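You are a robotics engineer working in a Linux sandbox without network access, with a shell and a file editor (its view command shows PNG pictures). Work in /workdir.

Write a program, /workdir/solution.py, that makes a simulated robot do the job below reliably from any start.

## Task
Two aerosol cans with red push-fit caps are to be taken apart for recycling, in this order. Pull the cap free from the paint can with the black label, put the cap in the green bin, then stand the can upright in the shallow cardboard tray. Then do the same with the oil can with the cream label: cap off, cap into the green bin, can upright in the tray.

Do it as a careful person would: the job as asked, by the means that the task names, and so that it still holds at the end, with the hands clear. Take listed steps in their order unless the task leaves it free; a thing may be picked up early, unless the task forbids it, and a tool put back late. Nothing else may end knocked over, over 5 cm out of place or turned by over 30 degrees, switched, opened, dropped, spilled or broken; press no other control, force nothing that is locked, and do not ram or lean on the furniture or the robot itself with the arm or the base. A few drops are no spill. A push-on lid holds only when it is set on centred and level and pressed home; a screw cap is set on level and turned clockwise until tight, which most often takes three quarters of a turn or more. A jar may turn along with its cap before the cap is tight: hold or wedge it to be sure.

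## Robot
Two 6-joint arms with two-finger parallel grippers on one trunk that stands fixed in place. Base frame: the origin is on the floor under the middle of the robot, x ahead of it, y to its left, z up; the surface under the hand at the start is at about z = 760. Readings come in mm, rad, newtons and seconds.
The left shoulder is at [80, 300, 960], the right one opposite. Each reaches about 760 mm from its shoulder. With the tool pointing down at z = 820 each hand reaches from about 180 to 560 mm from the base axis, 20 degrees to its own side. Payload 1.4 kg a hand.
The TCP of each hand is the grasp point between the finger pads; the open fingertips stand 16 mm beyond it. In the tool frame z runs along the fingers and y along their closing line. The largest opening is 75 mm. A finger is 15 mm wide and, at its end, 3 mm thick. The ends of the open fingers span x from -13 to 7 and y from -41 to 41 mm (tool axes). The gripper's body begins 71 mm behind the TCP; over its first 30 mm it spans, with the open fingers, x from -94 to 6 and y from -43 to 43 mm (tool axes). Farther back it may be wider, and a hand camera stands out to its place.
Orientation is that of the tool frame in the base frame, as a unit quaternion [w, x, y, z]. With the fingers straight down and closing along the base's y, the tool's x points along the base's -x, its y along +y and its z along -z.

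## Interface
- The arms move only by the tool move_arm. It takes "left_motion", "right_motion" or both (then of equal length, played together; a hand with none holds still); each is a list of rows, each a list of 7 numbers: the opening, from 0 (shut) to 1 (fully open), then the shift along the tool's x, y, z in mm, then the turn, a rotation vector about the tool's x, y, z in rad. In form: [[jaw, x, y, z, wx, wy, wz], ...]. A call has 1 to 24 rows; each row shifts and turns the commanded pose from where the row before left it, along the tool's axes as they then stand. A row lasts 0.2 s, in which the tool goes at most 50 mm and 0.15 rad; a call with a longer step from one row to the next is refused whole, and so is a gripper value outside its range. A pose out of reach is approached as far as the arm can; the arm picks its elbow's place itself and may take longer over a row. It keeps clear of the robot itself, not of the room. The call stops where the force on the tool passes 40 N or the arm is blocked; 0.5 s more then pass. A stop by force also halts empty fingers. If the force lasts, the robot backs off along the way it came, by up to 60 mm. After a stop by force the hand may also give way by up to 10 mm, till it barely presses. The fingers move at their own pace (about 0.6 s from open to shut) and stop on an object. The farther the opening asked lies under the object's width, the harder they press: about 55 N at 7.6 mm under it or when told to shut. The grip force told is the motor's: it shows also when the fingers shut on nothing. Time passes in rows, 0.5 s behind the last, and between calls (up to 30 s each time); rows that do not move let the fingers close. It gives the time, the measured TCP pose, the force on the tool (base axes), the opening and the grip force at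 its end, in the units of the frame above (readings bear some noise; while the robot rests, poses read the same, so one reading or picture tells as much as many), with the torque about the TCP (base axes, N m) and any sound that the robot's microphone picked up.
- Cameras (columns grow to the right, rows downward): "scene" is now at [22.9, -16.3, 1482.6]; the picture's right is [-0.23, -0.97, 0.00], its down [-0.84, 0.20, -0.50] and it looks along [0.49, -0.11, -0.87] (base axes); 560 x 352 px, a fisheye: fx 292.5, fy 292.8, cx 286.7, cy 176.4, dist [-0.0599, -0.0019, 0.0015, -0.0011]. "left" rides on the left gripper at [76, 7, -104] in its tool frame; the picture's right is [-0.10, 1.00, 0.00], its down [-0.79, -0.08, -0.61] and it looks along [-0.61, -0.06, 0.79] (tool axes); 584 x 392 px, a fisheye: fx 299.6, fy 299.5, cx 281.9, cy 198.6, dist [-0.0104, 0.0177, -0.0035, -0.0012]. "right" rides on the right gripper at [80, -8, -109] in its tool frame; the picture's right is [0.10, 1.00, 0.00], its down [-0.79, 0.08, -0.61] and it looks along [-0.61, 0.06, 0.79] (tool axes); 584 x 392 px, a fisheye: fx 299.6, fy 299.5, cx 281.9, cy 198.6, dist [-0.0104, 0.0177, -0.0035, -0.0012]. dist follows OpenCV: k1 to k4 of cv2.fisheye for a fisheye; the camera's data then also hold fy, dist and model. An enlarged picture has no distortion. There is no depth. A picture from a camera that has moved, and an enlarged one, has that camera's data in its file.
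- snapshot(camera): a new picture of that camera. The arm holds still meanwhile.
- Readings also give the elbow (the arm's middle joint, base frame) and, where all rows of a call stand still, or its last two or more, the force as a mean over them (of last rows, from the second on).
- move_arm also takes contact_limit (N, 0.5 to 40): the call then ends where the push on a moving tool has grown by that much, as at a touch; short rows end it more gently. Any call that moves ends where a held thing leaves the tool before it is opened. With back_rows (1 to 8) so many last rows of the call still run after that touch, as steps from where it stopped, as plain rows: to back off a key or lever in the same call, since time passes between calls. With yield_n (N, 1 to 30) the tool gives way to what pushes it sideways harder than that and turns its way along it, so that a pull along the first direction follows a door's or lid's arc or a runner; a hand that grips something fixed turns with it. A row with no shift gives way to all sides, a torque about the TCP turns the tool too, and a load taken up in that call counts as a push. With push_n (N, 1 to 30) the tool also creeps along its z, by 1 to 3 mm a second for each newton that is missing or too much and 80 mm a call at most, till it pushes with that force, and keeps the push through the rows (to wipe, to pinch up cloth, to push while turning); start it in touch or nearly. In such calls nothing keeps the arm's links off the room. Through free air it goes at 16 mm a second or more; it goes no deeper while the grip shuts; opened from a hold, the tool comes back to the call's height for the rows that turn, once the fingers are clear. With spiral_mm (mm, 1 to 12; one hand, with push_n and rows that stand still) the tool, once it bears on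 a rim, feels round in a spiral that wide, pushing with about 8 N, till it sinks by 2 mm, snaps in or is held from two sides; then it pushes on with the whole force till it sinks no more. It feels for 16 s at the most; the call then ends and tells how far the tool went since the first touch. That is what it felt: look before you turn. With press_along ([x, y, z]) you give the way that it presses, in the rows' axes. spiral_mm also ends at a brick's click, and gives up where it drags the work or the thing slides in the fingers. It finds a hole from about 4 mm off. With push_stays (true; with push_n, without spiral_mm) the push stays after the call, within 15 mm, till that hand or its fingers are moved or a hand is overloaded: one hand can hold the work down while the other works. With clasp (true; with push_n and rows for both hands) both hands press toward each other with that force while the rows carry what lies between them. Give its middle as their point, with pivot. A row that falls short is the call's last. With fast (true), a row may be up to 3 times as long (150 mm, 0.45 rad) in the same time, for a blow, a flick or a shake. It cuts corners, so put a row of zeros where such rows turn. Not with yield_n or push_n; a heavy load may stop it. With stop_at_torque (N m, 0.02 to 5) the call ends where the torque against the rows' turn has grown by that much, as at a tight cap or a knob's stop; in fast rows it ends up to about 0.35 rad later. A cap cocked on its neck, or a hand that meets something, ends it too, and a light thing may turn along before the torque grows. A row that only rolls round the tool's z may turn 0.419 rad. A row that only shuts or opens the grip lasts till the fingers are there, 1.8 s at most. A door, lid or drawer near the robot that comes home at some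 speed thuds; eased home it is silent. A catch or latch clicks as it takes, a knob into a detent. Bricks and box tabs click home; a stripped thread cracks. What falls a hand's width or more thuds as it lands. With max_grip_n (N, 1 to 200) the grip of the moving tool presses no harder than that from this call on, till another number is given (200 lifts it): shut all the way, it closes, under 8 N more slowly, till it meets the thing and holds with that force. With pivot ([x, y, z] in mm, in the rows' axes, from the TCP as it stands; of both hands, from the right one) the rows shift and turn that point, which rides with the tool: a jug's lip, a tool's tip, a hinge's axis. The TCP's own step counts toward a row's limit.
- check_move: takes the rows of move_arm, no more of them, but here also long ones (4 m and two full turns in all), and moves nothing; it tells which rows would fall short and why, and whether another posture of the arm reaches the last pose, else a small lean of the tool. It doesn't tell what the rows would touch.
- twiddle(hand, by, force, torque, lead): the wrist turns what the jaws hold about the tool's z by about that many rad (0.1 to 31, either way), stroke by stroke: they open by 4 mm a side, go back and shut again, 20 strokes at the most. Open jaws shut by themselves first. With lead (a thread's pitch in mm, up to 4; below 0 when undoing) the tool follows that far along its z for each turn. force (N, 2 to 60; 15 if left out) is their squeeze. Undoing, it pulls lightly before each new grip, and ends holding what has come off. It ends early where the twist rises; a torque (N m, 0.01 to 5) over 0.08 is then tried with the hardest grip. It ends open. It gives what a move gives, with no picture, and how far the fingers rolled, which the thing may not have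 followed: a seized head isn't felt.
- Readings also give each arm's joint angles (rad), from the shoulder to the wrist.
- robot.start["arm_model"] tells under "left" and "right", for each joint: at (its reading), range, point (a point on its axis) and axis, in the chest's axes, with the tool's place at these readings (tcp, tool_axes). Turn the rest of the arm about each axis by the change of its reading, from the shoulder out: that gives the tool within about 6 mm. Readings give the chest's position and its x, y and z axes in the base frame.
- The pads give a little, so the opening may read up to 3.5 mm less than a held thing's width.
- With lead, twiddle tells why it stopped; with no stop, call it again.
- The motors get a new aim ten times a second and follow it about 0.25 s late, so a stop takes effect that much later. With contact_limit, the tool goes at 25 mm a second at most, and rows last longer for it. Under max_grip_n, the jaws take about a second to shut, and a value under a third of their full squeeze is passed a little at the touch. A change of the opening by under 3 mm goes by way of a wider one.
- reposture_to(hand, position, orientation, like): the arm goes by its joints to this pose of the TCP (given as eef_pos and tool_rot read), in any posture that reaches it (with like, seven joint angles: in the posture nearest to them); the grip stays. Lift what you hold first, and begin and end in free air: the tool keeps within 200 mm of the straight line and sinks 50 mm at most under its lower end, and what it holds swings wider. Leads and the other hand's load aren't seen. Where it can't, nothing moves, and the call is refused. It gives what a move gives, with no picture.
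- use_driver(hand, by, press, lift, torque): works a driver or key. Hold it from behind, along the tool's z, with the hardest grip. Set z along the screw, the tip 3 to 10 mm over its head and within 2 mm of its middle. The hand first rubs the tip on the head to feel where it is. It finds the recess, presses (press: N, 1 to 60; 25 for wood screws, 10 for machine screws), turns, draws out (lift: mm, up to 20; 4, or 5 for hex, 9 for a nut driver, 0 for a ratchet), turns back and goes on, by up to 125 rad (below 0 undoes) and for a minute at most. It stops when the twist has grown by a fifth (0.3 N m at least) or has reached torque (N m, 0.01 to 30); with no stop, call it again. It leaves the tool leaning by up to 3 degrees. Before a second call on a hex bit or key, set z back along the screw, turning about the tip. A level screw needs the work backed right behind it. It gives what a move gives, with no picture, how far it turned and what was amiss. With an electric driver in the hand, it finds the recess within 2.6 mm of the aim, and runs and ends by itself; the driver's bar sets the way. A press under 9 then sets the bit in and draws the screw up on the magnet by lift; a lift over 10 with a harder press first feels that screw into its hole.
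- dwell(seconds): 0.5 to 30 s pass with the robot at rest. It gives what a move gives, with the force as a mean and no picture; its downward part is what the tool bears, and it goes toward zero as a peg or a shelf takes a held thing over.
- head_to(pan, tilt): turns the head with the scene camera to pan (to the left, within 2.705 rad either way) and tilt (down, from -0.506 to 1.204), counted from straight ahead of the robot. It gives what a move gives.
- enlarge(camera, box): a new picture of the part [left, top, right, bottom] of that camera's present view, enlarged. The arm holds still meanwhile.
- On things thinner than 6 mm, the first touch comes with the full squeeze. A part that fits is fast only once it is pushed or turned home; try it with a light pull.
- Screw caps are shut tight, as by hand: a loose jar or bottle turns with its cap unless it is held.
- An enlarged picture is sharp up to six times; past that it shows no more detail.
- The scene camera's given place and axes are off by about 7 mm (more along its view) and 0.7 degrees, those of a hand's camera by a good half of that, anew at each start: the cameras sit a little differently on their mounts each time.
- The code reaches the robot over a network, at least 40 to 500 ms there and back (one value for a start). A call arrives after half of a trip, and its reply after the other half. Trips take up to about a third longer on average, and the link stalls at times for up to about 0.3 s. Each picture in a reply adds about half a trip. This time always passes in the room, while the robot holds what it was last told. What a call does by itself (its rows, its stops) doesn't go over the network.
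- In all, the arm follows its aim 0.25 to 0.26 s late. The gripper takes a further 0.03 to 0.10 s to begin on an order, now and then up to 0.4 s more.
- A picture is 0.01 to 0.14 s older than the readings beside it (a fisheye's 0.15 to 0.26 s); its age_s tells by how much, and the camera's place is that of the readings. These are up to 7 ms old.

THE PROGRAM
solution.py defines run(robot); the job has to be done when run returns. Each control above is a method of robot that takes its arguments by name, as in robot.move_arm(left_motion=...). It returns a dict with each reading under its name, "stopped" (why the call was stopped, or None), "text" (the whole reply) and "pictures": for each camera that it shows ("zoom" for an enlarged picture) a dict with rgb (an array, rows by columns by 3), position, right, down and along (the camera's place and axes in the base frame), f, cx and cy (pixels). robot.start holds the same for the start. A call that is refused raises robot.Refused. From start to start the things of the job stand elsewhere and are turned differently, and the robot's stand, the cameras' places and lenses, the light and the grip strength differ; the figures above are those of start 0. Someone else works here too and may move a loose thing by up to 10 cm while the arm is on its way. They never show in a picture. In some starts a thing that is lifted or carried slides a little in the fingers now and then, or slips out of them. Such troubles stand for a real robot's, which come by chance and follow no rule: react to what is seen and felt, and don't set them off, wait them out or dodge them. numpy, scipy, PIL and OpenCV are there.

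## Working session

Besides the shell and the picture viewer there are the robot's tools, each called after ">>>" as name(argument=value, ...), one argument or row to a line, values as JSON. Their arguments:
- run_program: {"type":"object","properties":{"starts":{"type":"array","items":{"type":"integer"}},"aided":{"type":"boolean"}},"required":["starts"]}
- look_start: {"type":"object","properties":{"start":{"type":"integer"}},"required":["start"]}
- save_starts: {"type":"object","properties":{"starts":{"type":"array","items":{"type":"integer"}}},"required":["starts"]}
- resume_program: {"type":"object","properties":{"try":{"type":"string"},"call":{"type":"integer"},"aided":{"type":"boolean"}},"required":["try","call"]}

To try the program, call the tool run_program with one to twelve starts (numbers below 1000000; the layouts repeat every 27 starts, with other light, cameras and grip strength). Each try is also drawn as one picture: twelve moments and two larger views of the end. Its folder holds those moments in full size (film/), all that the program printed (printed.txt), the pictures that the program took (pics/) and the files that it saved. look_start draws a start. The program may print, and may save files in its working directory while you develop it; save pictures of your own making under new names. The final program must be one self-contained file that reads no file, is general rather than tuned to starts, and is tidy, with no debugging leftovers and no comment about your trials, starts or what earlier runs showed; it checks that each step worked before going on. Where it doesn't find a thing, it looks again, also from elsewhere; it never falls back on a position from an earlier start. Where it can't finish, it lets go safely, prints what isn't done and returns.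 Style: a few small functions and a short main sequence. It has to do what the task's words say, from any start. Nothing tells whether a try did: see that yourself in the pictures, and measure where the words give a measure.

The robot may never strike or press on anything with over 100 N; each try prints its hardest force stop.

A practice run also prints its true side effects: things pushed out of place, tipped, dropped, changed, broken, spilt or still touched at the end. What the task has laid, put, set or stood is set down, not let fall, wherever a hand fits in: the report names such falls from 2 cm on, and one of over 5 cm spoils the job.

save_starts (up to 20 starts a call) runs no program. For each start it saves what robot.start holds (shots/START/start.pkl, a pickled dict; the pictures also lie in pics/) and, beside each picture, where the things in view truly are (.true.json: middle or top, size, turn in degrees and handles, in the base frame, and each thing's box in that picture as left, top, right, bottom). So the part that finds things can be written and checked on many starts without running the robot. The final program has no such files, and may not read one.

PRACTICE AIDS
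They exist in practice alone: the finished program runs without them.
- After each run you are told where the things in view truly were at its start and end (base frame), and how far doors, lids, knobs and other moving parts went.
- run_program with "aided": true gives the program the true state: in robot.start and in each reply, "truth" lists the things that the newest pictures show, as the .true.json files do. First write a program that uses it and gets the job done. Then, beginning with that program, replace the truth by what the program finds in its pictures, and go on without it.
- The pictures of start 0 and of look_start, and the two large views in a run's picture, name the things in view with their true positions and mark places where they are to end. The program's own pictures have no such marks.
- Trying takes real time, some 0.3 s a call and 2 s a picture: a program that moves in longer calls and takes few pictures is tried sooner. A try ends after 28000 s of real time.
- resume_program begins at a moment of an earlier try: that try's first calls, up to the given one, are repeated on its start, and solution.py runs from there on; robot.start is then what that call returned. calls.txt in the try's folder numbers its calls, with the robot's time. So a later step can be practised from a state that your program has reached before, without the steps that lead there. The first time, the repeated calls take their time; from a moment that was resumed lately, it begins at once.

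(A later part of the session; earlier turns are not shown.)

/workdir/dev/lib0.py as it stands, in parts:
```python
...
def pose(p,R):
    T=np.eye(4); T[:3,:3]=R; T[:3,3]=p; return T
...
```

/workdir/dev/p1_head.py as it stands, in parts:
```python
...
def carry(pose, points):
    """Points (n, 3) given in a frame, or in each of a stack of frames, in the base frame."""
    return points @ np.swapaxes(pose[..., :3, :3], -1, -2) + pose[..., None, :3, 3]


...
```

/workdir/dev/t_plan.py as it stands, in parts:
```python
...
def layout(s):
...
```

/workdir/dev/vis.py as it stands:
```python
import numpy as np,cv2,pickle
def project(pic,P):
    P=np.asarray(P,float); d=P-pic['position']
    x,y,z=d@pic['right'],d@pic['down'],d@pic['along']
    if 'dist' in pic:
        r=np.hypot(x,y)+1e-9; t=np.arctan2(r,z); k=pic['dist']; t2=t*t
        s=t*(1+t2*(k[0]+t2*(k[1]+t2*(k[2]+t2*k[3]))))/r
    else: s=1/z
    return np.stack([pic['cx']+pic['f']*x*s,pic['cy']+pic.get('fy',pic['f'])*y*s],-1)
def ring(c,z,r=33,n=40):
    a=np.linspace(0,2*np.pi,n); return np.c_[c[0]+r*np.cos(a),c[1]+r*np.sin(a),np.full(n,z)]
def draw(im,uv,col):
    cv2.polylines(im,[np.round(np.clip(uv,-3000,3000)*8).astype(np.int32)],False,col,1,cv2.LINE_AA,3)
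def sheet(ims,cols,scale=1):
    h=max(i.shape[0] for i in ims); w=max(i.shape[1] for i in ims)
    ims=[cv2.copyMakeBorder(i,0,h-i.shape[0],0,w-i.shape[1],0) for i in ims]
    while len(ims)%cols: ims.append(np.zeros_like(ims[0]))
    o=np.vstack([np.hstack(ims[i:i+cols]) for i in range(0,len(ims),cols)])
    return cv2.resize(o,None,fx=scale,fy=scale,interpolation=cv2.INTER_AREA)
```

```bash
cd /workdir; ls; ls dev runs; wc -l dev/*.py; cat dev/p1_head.py dev/p2_vision.py
```

```text
dev
mont.py
pics
runs
shots
solution.py
start0
tab.py
dev:
e1.py
e2.py
e3.py
e4.py
e5.py
kin.py
lib0.py
p1_head.py
p2_vision.py
p3_world.py
p4_plan.py
t_plan.py
t_scene.py
v1.py
v2.py
v3.py
v4.py
vis.py

runs:
002_start1
004_start18
005_start18
005_start23
005_start45
006_start18
007_start18
008_start18
009_start18
010_start18
010_start23
010_start45
011_start126
011_start153
011_start180
011_start207
011_start234
011_start261
011_start288
011_start315
011_start72
011_start99
   15 dev/e1.py
   33 dev/e2.py
   18 dev/e3.py
   18 dev/e4.py
   18 dev/e5.py
   22 dev/kin.py
   42 dev/lib0.py
   70 dev/p1_head.py
  168 dev/p2_vision.py
  154 dev/p3_world.py
  111 dev/p4_plan.py
   41 dev/t_plan.py
   30 dev/t_scene.py
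   13 dev/v1.py
    9 dev/v2.py
   15 dev/v3.py
   20 dev/v4.py
   19 dev/vis.py
  816 total
"""Pulls the caps off two aerosol cans, bins the caps and stands the cans in the tray.

Lengths are in mm and angles in rad, in the base frame. A pose is a 4 x 4 matrix, and most
functions also take whole stacks of poses. The pose of a can or cap has its origin in the middle
of the foot and its z along the axis.
"""
from dataclasses import dataclass

import cv2
import numpy as np
from scipy.spatial.transform import Rotation

TABLE = 760.0
RADIUS = 33.0
BIN = np.array([235.0, 150.0, 125.0])
TRAY = np.array([385.0, 385.0, 72.0])
BIN_FLOOR, TRAY_FLOOR = TABLE + 4, TABLE + 7
HANDS = ("left", "right")
UP = np.array([0.0, 0.0, 1.0])
rng = np.random.default_rng(0)


class Trouble(Exception):
    """A step did not work out; the scene has to be looked at anew."""


# ---------------------------------------------------------------- poses

def vec(x, y, z):
    return np.stack(np.broadcast_arrays(x, y, z), -1).astype(float)


def shift(x=0.0, y=0.0, z=0.0):
    offset = vec(x, y, z)
    pose = np.tile(np.eye(4), offset.shape[:-1] + (1, 1))
    pose[..., :3, 3] = offset
    return pose


def turn(axis, angle):
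    i, j = {"x": (1, 2), "y": (2, 0), "z": (0, 1)}[axis]
    pose = np.tile(np.eye(4), np.shape(angle) + (1, 1))
    pose[..., i, i] = pose[..., j, j] = np.cos(angle)
    pose[..., j, i] = np.sin(angle)
    pose[..., i, j] = -np.sin(angle)
    return pose


def aim(heading, pitch):
    """A tool that points toward a heading and down by a pitch, its jaws level."""
    return turn("z", heading) @ turn("y", np.pi / 2 + pitch)


def carry(pose, points):
    """Points (n, 3) given in a frame, or in each of a stack of frames, in the base frame."""
    return points @ np.swapaxes(pose[..., :3, :3], -1, -2) + pose[..., None, :3, 3]


def inverse(pose):
    return np.linalg.inv(pose)


def norm(vectors):
    return np.sqrt((vectors * vectors).sum(-1))


def grid(*axes):
    """All combinations of the values, one flat array for each axis."""
    return [a.ravel() for a in np.meshgrid(*axes, indexing="ij")]


# ---------------------------------------------------------------- pictures

def project(picture, points):
    """Pixel columns and rows at which points show."""
    axes = np.stack([picture["right"], picture["down"], picture["along"]], 1)
    x, y, z = np.moveaxis(((points - picture["position"]) @ axes).astype(np.float32), -1, 0)
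    off = np.sqrt(x * x + y * y) + 1e-6
    if "dist" in picture:
        angle = np.arctan2(off, z)
        scale = angle * np.polyval([*picture["dist"][::-1], 1], angle * angle) / off
    else:
        scale = 1 / np.maximum(z, 1e-3)
    return np.stack([picture["cx"] + picture["f"] * x * scale,
                     picture["cy"] + picture.get("fy", picture["f"]) * y * scale], -1)


def on_level(picture, mask, level):
    """The points at a height that the pixels of a mask show, as far as they are within reach."""
    x = (columns - picture["cx"]) / picture["f"]
    y = (rows - picture["cy"]) / picture["fy"]
    angle = off = np.hypot(x, y) + 1e-9
    for _ in range(6):
        angle = off / np.polyval([*picture["dist"][::-1], 1], angle * angle)
    rays = vec(x * np.sin(angle) / off, y * np.sin(angle) / off, np.cos(angle))
    rays = rays @ np.stack([picture["right"], picture["down"], picture["along"]])
    rays = rays[rays[:, 2] < -0.2]
    points = picture["position"] + rays * (level - picture["position"][2]) / rays[:, 2:]
    return points[norm(points[:, :2]) < 1400]


def sample(image, pixels):
    pixels = np.asarray(pixels, np.float32)
    flat = pixels.reshape(-1, pixels.shape[-2], 2)
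    values = np.concatenate([cv2.remap(image, flat[i:i + 30000], None, cv2.INTER_LINEAR)
                             for i in range(0, len(flat), 30000)])
    return values.reshape(pixels.shape[:-1] + image.shape[2:])


def tint(picture, colour):
    """How much each pixel has of a colour, from 0 to 1."""
    rgb = cv2.GaussianBlur(picture["rgb"].astype(np.float32), (0, 0), 0.7)
    r, g, b = np.moveaxis(rgb, -1, 0)
    total = r + g + b + 30
    if colour == "red":
        level = (np.minimum(r - g, r - 2 * g + b) / total - 0.04) / 0.25
    elif colour == "green":
        level = ((g - np.maximum(r, b)) / total - 0.01) / 0.12
    elif colour == "brown":
        level = (np.minimum(r - g, 1.5 * (g - b)) / total - 0.02) / 0.05
    else:
        level = 1 - np.log(total / 60) / 2.5
    return np.clip(level, 0, 1)


def largest_patch(mask):
    count, labels, stats, _ = cv2.connectedComponentsWithStats(mask.astype(np.uint8))
    if count < 2:
        return mask
    return labels == 1 + np.argmax(stats[1:, cv2.CC_STAT_AREA])


def edge_maps(picture, colour, hidden):
    """For each pixel, the direction of any edge and the direction in which a colour grows."""
    image = cv2.GaussianBlur(np.log(picture["rgb"].astype(np.float32) + 20), (0, 0), 0.8)
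    image = 2 * image - 1.4 * image.mean(-1, keepdims=True)
    gy, gx = np.gradient(image, axis=(0, 1))
    strength = np.sqrt((gx * gx + gy * gy).sum(-1))
    weight = 1 / (strength * strength + 0.05 ** 2) * (0.6 + np.minimum(strength, 0.4))
    cy, cx = np.gradient(tint(picture, colour))
    maps = np.dstack([(gx * gx - gy * gy).sum(-1) * weight, 2 * (gx * gy).sum(-1) * weight, cx, cy])
    if hidden is not None:
        maps[hidden] = 0
    return maps


def outline_scores(picture, maps, outline, trials):
    """How well outlines lie on edges. An outline is points, their outward directions as
    directions along it, and the weights of plain edges and of the colour's edge at each."""
    points, tangents, plain, coloured = outline(trials)
    pixels = project(picture, points)
    along = project(picture, points + tangents) - pixels
    along /= norm(along)[..., None] + 1e-9
    nx, ny = along[..., 1], -along[..., 0]
    seen = sample(maps, pixels)
    edge = seen[..., 0] * (nx * nx - ny * ny) + seen[..., 1] * 2 * nx * ny
    inward = seen[..., 2] * nx + seen[..., 3] * ny
    return (plain * edge + coloured * 5 * inward).mean(-1)


def fit(picture, outline, seeds, spread, colour, hidden=None, blur=4.0, prior=None):
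    """The parameters whose outline fits best, searched from coarse to fine, and their score."""
    maps = edge_maps(picture, colour, hidden)
    trials, rounds = np.asarray(seeds, float), 9
    for stage in np.linspace(0, 1, rounds):
        sigma = blur * (0.6 / blur) ** stage
        soft = cv2.GaussianBlur(maps, (0, 0), sigma) * np.hypot(sigma, 1.3) / 1.43
        scores = np.concatenate([outline_scores(picture, soft, outline, trials[i:i + 1500])
                                 for i in range(0, len(trials), 1500)])
        order = np.argsort(-scores + (prior(trials) if prior else 0))
        best, score = trials[order[0]], scores[order[0]]
        elite = trials[order[:int(60 - 55 * stage)]]
        noise = rng.normal(size=(500, len(spread))) * rng.uniform(0.3, 1, (500, 1))
        offspring = elite[rng.integers(len(elite), size=500)] + noise * spread * 0.08 ** stage
        trials = np.vstack([elite, offspring])
    return best, float(score)


# ---------------------------------------------------------------- outlines

def join(*parts):
    """One outline from parts (points, tangents, plain weight, colour weight)."""
    return [np.concatenate([np.broadcast_to(part[i], part[0].shape[:3 if i < 2 else 2])
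                            for part in parts], 1) for i in range(4)]


def line(start, end, count, plain, coloured):
    steps = (np.arange(count)[:, None] + 0.5) / count
    run = (end - start)[:, None]
    return start[:, None] + steps * run, run / norm(run)[..., None], plain, coloured


def box_outline(eye, places, size, coloured):
    """An open box at places (x, y, yaw): its rim, the lower edges of its walls and its corners."""
    poses = shift(places[:, 0], places[:, 1], TABLE) @ turn("z", places[:, 2])
    corners = np.array([[1, -1, 1], [1, 1, 1], [-1, 1, 1], [-1, -1, 1]]) * size * [0.5, 0.5, 1]
    rim = carry(poses, corners - np.sign(corners) * [2, 2, 0])
    foot = carry(poses, corners * [1, 1, 0] - np.sign(corners) * [3, 3, 0])
    outer = np.cross(np.roll(rim, -1, 1) - rim, eye - rim)[..., 2:] < 0
    parts = []
    for i in range(4):
        j, near, side = (i + 1) % 4, outer[:, i], 1.0 * outer[:, i] - outer[:, i - 1]
        parts += [line(rim[:, i], rim[:, j], 12, 1.0, coloured * ~near),
                  line(foot[:, i], foot[:, j], 10, np.where(near | (not coloured), 0.7, 0), coloured * near),
                  line(rim[:, i], foot[:, i], 4, 0.3 + 0.5 * abs(side), coloured * side)]
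    return join(*parts)


def round_outline(eye, poses, sides, rings):
    """A body of revolution. Sides are (radius, height, radius, height, points, red); rings are
    (radius, height, kind, points, red), of the kinds "top", "foot", "band" and "cup"."""
    axis, foot = poses[:, :3, 2], poses[:, :3, 3]
    above = ((eye - foot) * axis).sum(-1)
    front = eye - foot - above[:, None] * axis
    distance = norm(front) + 1e-6
    front, across = front / distance[:, None], np.cross(axis, front) / distance[:, None]
    graze = np.arccos(np.minimum(RADIUS / distance, 1))[:, None]

    def spoke(angle):
        return np.cos(angle)[..., None] * front[:, None] + np.sin(angle)[..., None] * across[:, None]

    def at(radius, height, angle):
        return (foot + height * axis)[:, None] + radius * spoke(angle)

    parts = []
    for r0, h0, r1, h1, count, red in sides:
        parts += [line(at(r0, h0, graze)[:, 0], at(r1, h1, graze)[:, 0], count, 1.0, red),
                  line(at(r1, h1, -graze)[:, 0], at(r0, h0, -graze)[:, 0], count, 1.0, red)]
    for radius, height, kind, count, red in rings:
        higher = (above > height)[:, None]
        far = {"top": higher, "foot": ~higher}.get(kind, np.zeros_like(higher))
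        span = np.pi if kind == "cup" else 0.9 * np.where(far, np.pi - graze, graze)
        angle = np.pi * far + span * np.linspace(-1, 1, count)
        sense = np.where(far != (kind == "top"), -1, 1)[..., None]
        parts.append((at(radius, height, angle), sense * spoke(angle + np.pi / 2),
                      1.0 * higher if kind == "cup" else 1.0, red))
    return join(*parts)
```

```bash
cd /workdir/dev; cat p3_world.py p4_plan.py t_plan.py
```

```text
# ---------------------------------------------------------------- the things

@dataclass
class Solid:
    """A box with rounded corners on the foot of its pose; hollow if it has a wall."""
    pose: np.ndarray
    half: tuple
    radius: float
    height: float
    wall: float = 0.0

    def distances(self, points):
        """Signed distances from its side and from its ends."""
        local = (points - self.pose[:3, 3]) @ self.pose[:3, :3]
        x, y = abs(local[..., 0]) - self.half[0], abs(local[..., 1]) - self.half[1]
        side = np.hypot(np.maximum(x, 0), np.maximum(y, 0)) + np.minimum(np.maximum(x, y), 0)
        return side - self.radius, abs(local[..., 2] - self.height / 2) - self.height / 2

    def gap(self, points):
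        side, end = self.distances(points)
        if self.wall:
            side = abs(side + self.wall / 2) - self.wall / 2
        return np.hypot(np.maximum(side, 0), np.maximum(end, 0)) + np.minimum(np.maximum(side, end), 0)

    def depth(self, points):
        """How far inside its walls points lie."""
        return -self.distances(points)[0] - self.wall


@dataclass
class Balls:
    centres: np.ndarray
    radii: np.ndarray

    def gap(self, points):
        squares = (points * points).sum(-1)[..., None] - 2 * points @ self.centres.T
        return (np.sqrt(abs(squares + (self.centres ** 2).sum(-1))) - self.radii).min(-1)


@dataclass(eq=False)
class Thing:
    """A can ("capped" or "bare") or a loose "cap". Rim is the height of its straight wall."""
    name: str
    kind: str
    rim: float
    height: float
    pose: np.ndarray = None

    def solid(self):
        return Solid(self.pose, (0, 0), RADIUS, self.height)

    def middle(self):
        return carry(self.pose, vec(0, 0, [self.height / 2]))[0]

    def upright(self):
        return self.pose[2, 2] > 0.9

    def hull(self):
        """Points on its surface, in its own frame."""
        angle, level = grid(np.arange(8) * np.pi / 4, np.linspace(0, self.height, 2 + int(self.height / 60)))
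        return vec(RADIUS * np.cos(angle), RADIUS * np.sin(angle), level)


PLATE = Solid(shift(45, 0, 860), (125, 430), 0, 35)
POLE = Solid(shift(-45, 0, 890), (0, 0), 50, 700)


# ---------------------------------------------------------------- the arms
# A posture is (yaw, reach, height, pitch, swing, roll): where the last joint lies round the
# arm's first axis, and how the hand is turned there.

MOUNT = {"left": shift(60, 300, 960), "right": shift(60, -300, 960)}
SHOULDER, UPPER_ARM, FOREARM, CRANK, WRIST = 20.0, 264.0, 252.3, 0.24, 73.8
HAND = shift(44, 0, 166.6)
JOINTS_LOW = np.array([-2.5, -1.48, 0.40, -1.50, -1.48, -2.0])
JOINTS_HIGH = np.array([2.5, 2.0, 2.98, 1.50, 1.48, 2.0])
FINGER = np.array([  # balls: x, z, the finger's thickness there, radius
    [0, 9, 5, 7], [-1, -8, 9, 8], [-15, -8, 8, 8], [-2, -25, 16, 9], [-17, -25, 16, 9], [-32, -25, 12, 9],
    [-6, -42, 26, 13], [-28, -42, 26, 13], [-50, -42, 24, 13],
    *[[x, -57, 31, 14] for x in (-7, -27, -47, -66, -85)]], float)
PALM = np.array([  # balls: x, y, z, radius
    *[[x, y, -76, 12] for x in (-85, -58, -32, -6) for y in (-33, 0, 33)],
    [-44, 0, -105, 32], [-44, 0, -135, 32], [-44, 0, -166, 36],
    [10, 0, -118, 11], [35, 0, -118, 11], [60, 0, -118, 12], [87, 0, -116, 22]], float)


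def posture_of(hand, tool):
    last = inverse(MOUNT[hand]) @ tool @ inverse(HAND)
    x, y, height = np.moveaxis(last[..., :3, 3], -1, 0)
    yaw = np.arctan2(y, x)
    axes = turn("z", -yaw) @ last
    pitch = np.arctan2(axes[..., 0, 2], axes[..., 2, 2]) % (2 * np.pi)
    swing = np.arcsin(np.clip(axes[..., 1, 2], -1, 1))
    roll = np.arctan2(axes[..., 1, 0], axes[..., 1, 1])
    return np.stack([yaw, np.hypot(x, y), height, pitch, swing, roll], -1)


def tool_at(hand, posture):
    yaw, reach, height, pitch, swing, roll = np.moveaxis(posture, -1, 0)
    return (MOUNT[hand] @ turn("z", yaw) @ shift(reach, 0, height) @ turn("y", pitch)
            @ turn("x", -swing) @ turn("z", roll) @ HAND)


def joints_at(posture):
    yaw, reach, height, pitch, swing, roll = np.moveaxis(posture, -1, 0)
    out, up = reach - SHOULDER - WRIST * np.sin(pitch), height - WRIST * np.cos(pitch)
    cosine = (out ** 2 + up ** 2 - UPPER_ARM ** 2 - FOREARM ** 2) / (2 * UPPER_ARM * FOREARM)
    bend = np.arccos(np.clip(cosine, -1, 1))
    lift = np.arctan2(out, up) - np.arctan2(FOREARM * np.sin(bend), UPPER_ARM + FOREARM * np.cos(bend))
    return np.stack([yaw, lift, bend + CRANK, pitch - lift - bend - CRANK, swing, roll], -1)


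def slack(posture):
    """How far the joints are from their ends; below zero where the arm can't go."""
    joints = joints_at(posture)
    return np.minimum(joints - JOINTS_LOW, JOINTS_HIGH - joints).min(-1)


def arm_balls(hand, posture):
    """Balls that cover the open hand, the wrist and the forearm."""
    x, z, thickness, radius = FINGER.T
    y = 37.5 + thickness - radius
    local = np.vstack([vec(x, y, z), vec(x, -y, z), PALM[:, :3]])
    yaw, reach, height, pitch = np.moveaxis(posture, -1, 0)[:4]
    plane = MOUNT[hand] @ turn("z", yaw)
    wrist = carry(plane @ shift(reach, 0, height) @ turn("y", pitch), vec([-55, 0], 0, [-5, -WRIST]))
    elbow = carry(plane @ shift(SHOULDER) @ turn("y", joints_at(posture)[..., 1]), vec(0, 0, [UPPER_ARM]))
    forearm = wrist[..., 1:, :] + np.linspace(0.25, 1, 4)[:, None] * (elbow - wrist[..., 1:, :])
    return Balls(np.concatenate([carry(tool_at(hand, posture), local), wrist, forearm], -2),
                 np.concatenate([radius, radius, PALM[:, 3], [42, 42], [45] * 4]))


def clearance(hand, posture, solids, load=None):
    """The least gap between the arm, with the points of its load, and the table or a solid."""
    balls = arm_balls(hand, posture)
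    points, radii = balls.centres, balls.radii
    gap = (points[..., 2] - TABLE - radii).min(-1)
    if load is not None:
        points = np.concatenate([points, carry(tool_at(hand, posture), load)], -2)
        radii = np.concatenate([radii, np.zeros(len(load))])
    for solid in [PLATE, POLE, Solid(MOUNT[hand] @ shift(z=-70), (0, 0), 50, 110), *solids]:
        gap = np.minimum(gap, (solid.gap(points) - radii).min(-1))
    return gap


def ease(hand, tools, solids, load=None, margin=12.0):
    """How easy poses are for an arm, up to 1; below zero they are out of reach or too tight."""
    posture = posture_of(hand, tools)
    result = np.minimum(slack(posture) / 0.2, 1)
    reached = result > 0
    room = (clearance(hand, posture[reached], solids, load) - margin) / 22
    result[reached] = np.minimum(result[reached], room) * (1 - 0.12 * posture[reached][:, 4] ** 2)
    return result

# ---------------------------------------------------------------- planning

HEADINGS = np.radians(np.arange(0, 360, 12))
STAND_OFF = shift(z=-75)


def grips(thing, holding=False):
    """Ways to grip a thing: tool poses in its frame, for a heading of zero, the best first.
    Holding leaves a can's cap free to be pulled."""
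    if holding:
        ways = [(pitch, thing.rim - below) for pitch in (14, 20) for below in (35, 48)]
    elif thing.kind == "capped":
        ways = [(pitch, thing.height - 23) for pitch in (55, 45, 68, 35, 80, 25, 15)]
    else:
        ways = [(pitch, thing.rim - 22) for pitch in (35, 45, 25, 55, 15)]
    return np.array([shift(z=height) @ aim(0, np.radians(pitch)) for pitch, height in ways])


def grasp_ease(hand, poses, ways, solids):
    """Tool poses for each pose of a thing, way to grip it and heading, and the ease of each."""
    tools = poses[..., None, None, :, :] @ turn("z", HEADINGS) @ ways[:, None]
    result = ease(hand, tools, solids)
    good = result > 0
    for back in (0.5, 1):
        result[good] = np.minimum(result[good], ease(hand, tools[good] @ shift(z=-75 * back), solids))
    return tools, result * (1 - 0.02 * np.arange(len(ways)))[:, None]


def best_index(values):
    return np.unravel_index(np.argmax(values), values.shape)


def plan_uncap(can, pose, pullers, solids):
    """(ease, puller, the holder's tool pose, the puller's) for a can that stands at a pose."""
    best = (0, None, None, None)
    for puller in pullers:
        holder = other(puller)
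        holds, hold_ease = grasp_ease(holder, pose, grips(can, holding=True), solids)
        if hold_ease.max() <= best[0]:
            continue
        pulls, pull_ease = grasp_ease(puller, pose, grips(can), solids)
        pull_ease = np.minimum(pull_ease, ease(puller, shift(z=70) @ pulls, solids) + 0.3)
        holds, hold_ease = holds[hold_ease > 0], hold_ease[hold_ease > 0]
        pulls, pull_ease = pulls[pull_ease > 0], pull_ease[pull_ease > 0]
        for i in np.argsort(-hold_ease)[:16]:
            if len(pulls) == 0 or min(hold_ease[i], pull_ease.max()) <= best[0]:
                break
            arm = arm_balls(holder, posture_of(holder, holds[i]))
            balls = arm_balls(puller, posture_of(puller, pulls))
            apart = ((arm.gap(balls.centres) - balls.radii).min(-1) - 8) / 14
            both = np.minimum(np.minimum(pull_ease, apart), hold_ease[i])
            if both.max() > best[0]:
                best = (both.max(), puller, holds[i], pulls[both.argmax()])
    return best


def plan_transfer(thing, pose, spots, solids):
    """For each spot, (ease, hand, tool pose at the thing, tool pose at the spot)."""
    plans = [(0, None, None, None)] * len(spots)
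    for hand in HANDS:
        ways = grips(thing)
        picks, pick_ease = grasp_ease(hand, pose, ways, solids)
        usable = pick_ease.max(1) > 0
        if not usable.any():
            continue
        picks, pick_ease = picks[usable], pick_ease[usable]
        places, place_ease = grasp_ease(hand, spots, ways[usable], solids)
        both = np.minimum(place_ease.max(2), pick_ease.max(1)) + 0.05 * place_ease.max(2)
        for i, way in enumerate(both.argmax(1)):
            if both[i, way] > plans[i][0] + 0.05:
                plans[i] = (both[i, way], hand, picks[way, pick_ease[way].argmax()],
                            places[i, way, place_ease[i, way].argmax()])
    return plans


def other(hand):
    return HANDS[hand == "left"]


def table_spots(table, boxes, solids):
    """Poses on the table at which a can stands free."""
    x, y = grid(np.arange(200, 800, 30), np.arange(-600, 601, 30))
    points = vec(x, y, TABLE + 10)
    free = np.array([cv2.pointPolygonTest(table, (float(a), float(b)), True) > 75 for a, b in zip(x, y)])
    for box in boxes:
        free &= box.depth(points) < 0
    for solid in solids:
        free &= solid.gap(points) > RADIUS + 25
    return shift(x[free], y[free], TABLE)


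def tray_spots(tray, solids):
    x, y = grid(*[np.linspace(-132, 132, 11)] * 2)
    poses = shift(*carry(tray.pose, vec(x, y, TRAY_FLOOR - TABLE)).T)
    return poses[np.min([solid.gap(poses[:, :3, 3]) for solid in solids], 0) > RADIUS + 20]


def plan_bin(hand, cap, in_hand, bin_, solids, count=12000):
    """Tool poses that put a held cap on the bin's floor, and the ease of each."""
    lean, toward = rng.uniform(0, 0.6, count), rng.uniform(-np.pi, np.pi, count)
    heading = rng.choice([-1, 1], count) * np.pi / 2 + rng.normal(0, 0.25, count)
    tools = (bin_.pose @ shift(rng.uniform(-70, 70, count), rng.uniform(-35, 35, count))
             @ turn("z", toward) @ turn("x", lean) @ aim(heading - toward, np.pi / 2))
    load = carry(in_hand, cap.hull())
    tools[:, 2, 3] += BIN_FLOOR - carry(tools, load)[..., 2].min(1)
    result = ease(hand, tools, solids, load, margin=4)
    for rise in (40, 80, 130):
        good = result > 0
        result[good] = np.minimum(result[good], ease(hand, shift(z=rise) @ tools[good], solids, load, margin=4))
    return tools, result
exec(''.join(open(f).read() for f in('p1_head.py','p2_vision.py','p3_world.py','p4_plan.py')))
import pickle,json,time,sys
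np.set_printoptions(precision=2,suppress=True,linewidth=160)
def layout(s):
    th={}
    for c in('scene','left','right'): th.update({t['name']:t for t in json.load(open(f'../shots/{s}/pics/000_{c}.true.json'))['things']})
    p=pickle.load(open(f'../shots/{s}/start.pkl','rb'))['pictures']['scene']
    table=cv2.convexHull(on_level(p,largest_patch(tint(p,'brown')>.5),TABLE)[:,:2].astype(np.float32))
    if 'parts bin' in th: t=th['parts bin']; b=[*t['centre'][:2],np.radians(t['yaw']+90)]
    else:
        c=np.median(on_level(p,largest_patch(tint(p,'green')>.5),TABLE+70),0)
        b,_=fit(p,lambda x:box_outline(p['position'],x,BIN,1),np.c_[rng.normal(c[:2],20,(1500,2)),rng.uniform(0,np.pi,1500)],[10,10,.1],'green')
    t=th['small cardboard tray']
    bin_=Solid(shift(b[0],b[1],TABLE)@turn('z',b[2]),BIN[:2]/2,0,BIN[2],6)
    tray=Solid(shift(*t['centre'][:2],TABLE)@turn('z',np.radians(t['yaw'])),TRAY[:2]/2,0,TRAY[2],8)
    cans=[Thing('paint','capped',147,199,shift(*th['spray can']['centre'][:2],TABLE)),Thing('oil','capped',130,176,shift(*th['penetrating oil can']['centre'][:2],TABLE))]
    return table,bin_,tray,cans
def desc(hand,T): 
    c=posture_of(hand,T); return f"{hand[0]}(p{np.degrees(np.arcsin(-T[2,2])):.0f} s{np.degrees(c[4]):.0f})"
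if __name__=='__main__':
  for s in range(27):
    table,bin_,tray,cans=layout(s); t0=time.time()
    cap=Thing('c','cap',48,51); ih=inverse(shift(z=28)@aim(0,np.radians(55)))
    be={h:plan_bin(h,cap,ih,bin_,[bin_,tray])[1].max() for h in HANDS}
    out=f"{s} bin L{be['left']:.1f} R{be['right']:.1f}"
    pullers=[h for h in HANDS if be[h]>0.2]
    for can in cans:
        solids=[bin_,tray]+([cans[1].solid()] if can is cans[0] else [])
        u=plan_uncap(can,can.pose,pullers,solids); pose=can.pose
        out+=f" | {can.name} here {u[0]:.1f}"
        if u[0]<0.4:
            spots=table_spots(table,[bin_,tray],solids); tr=plan_transfer(can,can.pose,spots,solids)
            us=[plan_uncap(can,p,pullers,solids) if t[0]>0 else (0,) for p,t in zip(spots,tr)]
            q=np.array([min(a[0],b[0]) for a,b in zip(us,tr)]); d=norm(spots[:,:3,3]-can.pose[:3,3])
            i=np.argmax(np.minimum(q,0.7)-d/1500-(q<=0)); u=us[i]; pose=spots[i]
            out+=f" n{(q>0).sum()}/{(q>.5).sum()} q{q[i]:.1f} d{d[i]:.0f} {desc(tr[i][1],tr[i][2]) if q[i]>0 else ''}"
        if u[0]>0:
            out+=f" H{desc(other(u[1]),u[2])} P{desc(u[1],u[3])}"
            bare=Thing('b','bare',can.rim,can.height-18); tr=plan_transfer(bare,pose,tray_spots(tray,solids),solids); t=max(tr,key=lambda t:t[0])
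            out+=f" tray {t[0]:.1f} {desc(t[1],t[3]) if t[0]>0 else ''}"
    print(out,f'{time.time()-t0:.0f}s')
```

```bash
cd /workdir/dev; cat t_scene.py lib0.py; cat ../tab.py; python ../tab.py 2>/dev/null | head -40
```

```text
exec(open('p1_head.py').read()+open('p2_vision.py').read())
import pickle,json,time,sys
from vis import sheet
def dots(im,p,outline,x,col,S=1):
    o=outline(x[None])
    for uv,w in zip(project(p,o[0])[0],o[2][0]+abs(o[3][0])):
        if w>0: cv2.circle(im,tuple(np.round(((uv+.5)*S-.5)*4).astype(int)),4,col,-1,cv2.LINE_AA,2)
def capped(rim,top): return [(33,0,33,rim,14,0),(33,rim,32,top-3,8,1)],[(33,1,'foot',8,0),(33,rim,'band',8,.5),(31,top-1,'top',12,1)]
ims=[]
for s in range(27):
    p=pickle.load(open(f'../shots/{s}/start.pkl','rb'))['pictures']['scene']; eye=p['position']
    th={t['name']:t for t in json.load(open(f'../shots/{s}/pics/000_scene.true.json'))['things']}
    im=cv2.resize(p['rgb'][:,:,::-1],None,fx=2,fy=2); t0=time.time()
    pts=on_level(p,largest_patch(tint(p,'green')>.5),TABLE+70); c=np.median(pts,0)
    ob=lambda x:box_outline(eye,x,BIN,1)
    x,sc=fit(p,ob,np.c_[rng.normal(c[:2],20,(1500,2)),rng.uniform(0,np.pi,1500)],[10,10,.1],'green'); dots(im,p,ob,x,(0,255,255),2)
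    t=th.get('parts bin') or th.get('bin green'); out=f'{s} bin {sc:.2f}'
    if t: out+=f" {(x[:2]-(t.get('centre') or t['top'])[:2]).round()} {(np.degrees(x[2])-t['yaw'])%180-90:.0f}"
    pts=on_level(p,largest_patch(tint(p,'brown')>.5),TABLE+30)
    ot=lambda x:box_outline(eye,x,TRAY,0)
    x,sc=fit(p,ot,np.c_[pts[rng.integers(len(pts),size=12000),:2],rng.uniform(0,np.pi/2,12000)],[15,15,.08],'dark'); dots(im,p,ot,x,(255,0,255),2)
    t=th['small cardboard tray']; out+=f" | tray {sc:.2f} {(x[:2]-t['centre'][:2]).round()} {(np.degrees(x[2])-t['yaw']+45)%90-45:.0f}"
    for name,rim,top in(('spray can',147,199),('penetrating oil can',130,176)):
        if name not in th: continue
        oc=lambda x:round_outline(eye,shift(x[:,0],x[:,1],TABLE+x[:,2]),*capped(rim,top))
        c=th[name]['centre']
        x,sc=fit(p,oc,rng.normal([c[0],c[1],0],[30,30,3],(800,3)),[8,8,3],'red',blur=2.5); dots(im,p,oc,x,(0,255,0),2)
        out+=f" | {sc:.2f} {(x-[c[0],c[1],0]).round()}"
    print(out,f'{time.time()-t0:.1f}s'); ims.append(im)
cv2.imwrite('../pics/a.png',sheet([ims[i][20:560,120:1000] for i in (3,13,18,23)],2))
import numpy as np, time, pickle, cv2
from scipy.spatial.transform import Rotation as Rot
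np.set_printoptions(precision=2,suppress=True,linewidth=160)
def pose(p,R):
    T=np.eye(4); T[:3,:3]=R; T[:3,3]=p; return T
def aim(head,pitch):
    z=np.array([np.cos(head)*np.cos(pitch),np.sin(head)*np.cos(pitch),-np.sin(pitch)])
    y=np.array([-np.sin(head),np.cos(head),0]); return np.c_[np.cross(y,z),y,z]
def shift(x=0,y=0,z=0): return pose([x,y,z],np.eye(3))
class Rob:
    def __init__(s,robot):
        s.r=robot; s.last=robot.start; s.jaw={'left':1,'right':1}; s.log=[]
    def T(s,h):
        q=s.last[h+'_tool_rot']
        return pose(s.last[h+'_eef_pos'],Rot.from_quat(np.roll(q,-1)).as_matrix())
    def rows(s,h,goal,step=30,n=None):
        A=s.T(h); rv=Rot.from_matrix(A[:3,:3].T@goal[:3,:3]).as_rotvec()
        n=n or max(1,int(np.ceil(max(np.linalg.norm(goal[:3,3]-A[:3,3])/step,np.linalg.norm(rv)/0.12))))
        out=[];R=A[:3,:3]
        for i in range(n):
            out.append([s.jaw[h],*(R.T@(goal[:3,3]-A[:3,3])/n),*(rv/n)]); R=R@Rot.from_rotvec(rv/n).as_matrix()
        return [[float(v) for v in r] for r in out]
    def go(s,h,goal,step=30,fix=0,**kw):
        rows=s.rows(h,goal,step)
        for i in range(0,len(rows),24):
            s.last=s.r.move_arm(**{h+'_motion':rows[i:i+24]},**kw)
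            if s.last['stopped']: print('STOP',s.last['stopped']); return
        if fix: s.go(h,goal,step,fix-1)
    def grip(s,h,j,**kw):
        s.jaw[h]=j; s.last=s.r.move_arm(**{h+'_motion':[[j,0,0,0,0,0,0]]},**kw)
    def show(s,tag,hs=('left','right')):
        r=s.last
        for h in hs: print(tag,r['clock'],h,r[h+'_eef_pos'],r[h+'_tool_rot'],'F',r[h+'_force'],'q',r[h+'_joint angles'],r[h+'_opening'],r[h+'_grip_force'])
        extra=[l for l in r['text'].split('\n') if not l.startswith(('left','right','chest','head','clock'))]
        if extra: print('   ',extra)
    def snap(s,cam,tag='',box=None):
        r=s.r.enlarge(camera=cam,box=box) if box else s.r.snapshot(camera=cam)
        p=r['pictures']['zoom' if box else cam]
        s.log.append(dict(tag=tag,cam=cam,pic=p,truth=r.get('truth'),last={k:v for k,v in s.last.items() if k not in('pictures','text','truth')}))
        return p,r.get('truth')
    def save(s): pickle.dump(s.log,open('log.pkl','wb'))
def thing(truth,name,i=0): return [t for t in truth if t['name']==name][i]
import json,pickle,numpy as np
for s in range(27):
    d=pickle.load(open(f'shots/{s}/start.pkl','rb'))
    th={}
    for c in ['scene','left','right']:
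        for t in json.load(open(f'shots/{s}/pics/000_{c}.true.json'))['things']:
            if 'centre' in t: th[(t['name'],tuple(t['centre']))]=t
    print(s,'L',d['left_eef_pos'],'R',d['right_eef_pos'],'head',d['head pan, tilt'],'chest',d['chest position'], d['pictures']['scene']['position'])
    for k,t in th.items(): print('    ',t['name'],t['centre'],t['size'],t['yaw'],t['foot_top_z'])
```

```bash
cd /workdir/dev; cat > t_lay.py <<'E'
exec(open('t_plan.py').read().split("if __name__")[0])
import matplotlib; matplotlib.use('Agg')
import matplotlib.pyplot as plt
fig,ax=plt.subplots(5,6,figsize=(20,14))
for s in range(27):
    table,bin_,tray,cans=layout(s); a=ax.flat[s]
    t=table[:,0]; a.fill(-t[:,1],t[:,0],c='wheat')
    for b,c in((bin_,'g'),(tray,'brown')):
        q=carry(b.pose,np.array([[1,1,0],[1,-1,0],[-1,-1,0],[-1,1,0],[1,1,0]])*[*b.half,0]); a.plot(-q[:,1],q[:,0],c=c)
    for c,col in zip(cans,'kr'): a.add_patch(plt.Circle((-c.pose[1,3],c.pose[0,3]),33,color=col))
    for y in(300,-300): a.plot([y],[60],'bo'); a.add_patch(plt.Circle((y,60),700,fill=False,color='b',lw=.4))
    a.plot([-430,-430,430,430],[0,170,170,0],'gray'); a.set_xlim(-750,750); a.set_ylim(0,1100); a.set_aspect(1); a.set_title(str(s)); a.set_xticks([]); a.set_yticks([])
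plt.tight_layout(); plt.savefig('../pics/a.png',dpi=80)
E
python t_lay.py
```

```text
Traceback (most recent call last):
  File "/workdir/dev/t_lay.py", line 2, in <module>
    import matplotlib; matplotlib.use('Agg')
    ^^^^^^^^^^^^^^^^^
ModuleNotFoundError: No module named 'matplotlib'
```

View /workdir/start0/pics/000_scene.png

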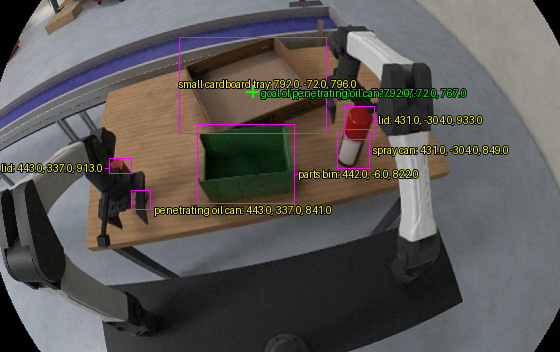

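```bash
cd /workdir/dev; cat > t_lay.py <<'E'
exec(open('t_plan.py').read().split("if __name__")[0])
from vis import sheet
K=0.22
def uv(p): p=np.asarray(p,float); return np.round(np.stack([165-p[...,1]*K,250-p[...,0]*K],-1)).astype(np.int32)
def draw(s):
    table,bin_,tray,cans=layout(s); im=np.full((260,330,3),255,np.uint8)
    cv2.fillPoly(im,[uv(table[:,0])],(180,220,240))
    for b,c in((bin_,(0,160,0)),(tray,(30,60,120))):
        cv2.polylines(im,[uv(carry(b.pose,np.array([[1,1,0],[1,-1,0],[-1,-1,0],[-1,1,0]])*[*b.half,0]))],True,c,1,cv2.LINE_AA)
    for c,col in zip(cans,((0,0,0),(0,0,255))): cv2.circle(im,tuple(uv(c.pose[:2,3])),int(33*K),col,-1)
    for y in(300,-300): cv2.circle(im,tuple(uv([60,y])),4,(255,0,0),-1); cv2.circle(im,tuple(uv([60,y])),int(700*K),(255,180,180),1)
    cv2.polylines(im,[uv([[0,430],[170,430],[170,-430],[0,-430]])],False,(120,120,120))
    cv2.putText(im,str(s),(5,20),0,.6,(0,0,0)); return im
if __name__=='__main__': cv2.imwrite('../pics/a.png',sheet([draw(s) for s in range(27)],6))
E
python t_lay.py; cat vis.py
```

```text
import numpy as np,cv2,pickle
def project(pic,P):
    P=np.asarray(P,float); d=P-pic['position']
    x,y,z=d@pic['right'],d@pic['down'],d@pic['along']
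    if 'dist' in pic:
        r=np.hypot(x,y)+1e-9; t=np.arctan2(r,z); k=pic['dist']; t2=t*t
        s=t*(1+t2*(k[0]+t2*(k[1]+t2*(k[2]+t2*k[3]))))/r
    else: s=1/z
    return np.stack([pic['cx']+pic['f']*x*s,pic['cy']+pic.get('fy',pic['f'])*y*s],-1)
def ring(c,z,r=33,n=40):
    a=np.linspace(0,2*np.pi,n); return np.c_[c[0]+r*np.cos(a),c[1]+r*np.sin(a),np.full(n,z)]
def draw(im,uv,col):
    cv2.polylines(im,[np.round(np.clip(uv,-3000,3000)*8).astype(np.int32)],False,col,1,cv2.LINE_AA,3)
def sheet(ims,cols,scale=1):
    h=max(i.shape[0] for i in ims); w=max(i.shape[1] for i in ims)
    ims=[cv2.copyMakeBorder(i,0,h-i.shape[0],0,w-i.shape[1],0) for i in ims]
    while len(ims)%cols: ims.append(np.zeros_like(ims[0]))
    o=np.vstack([np.hstack(ims[i:i+cols]) for i in range(0,len(ims),cols)])
    return cv2.resize(o,None,fx=scale,fy=scale,interpolation=cv2.INTER_AREA)
```

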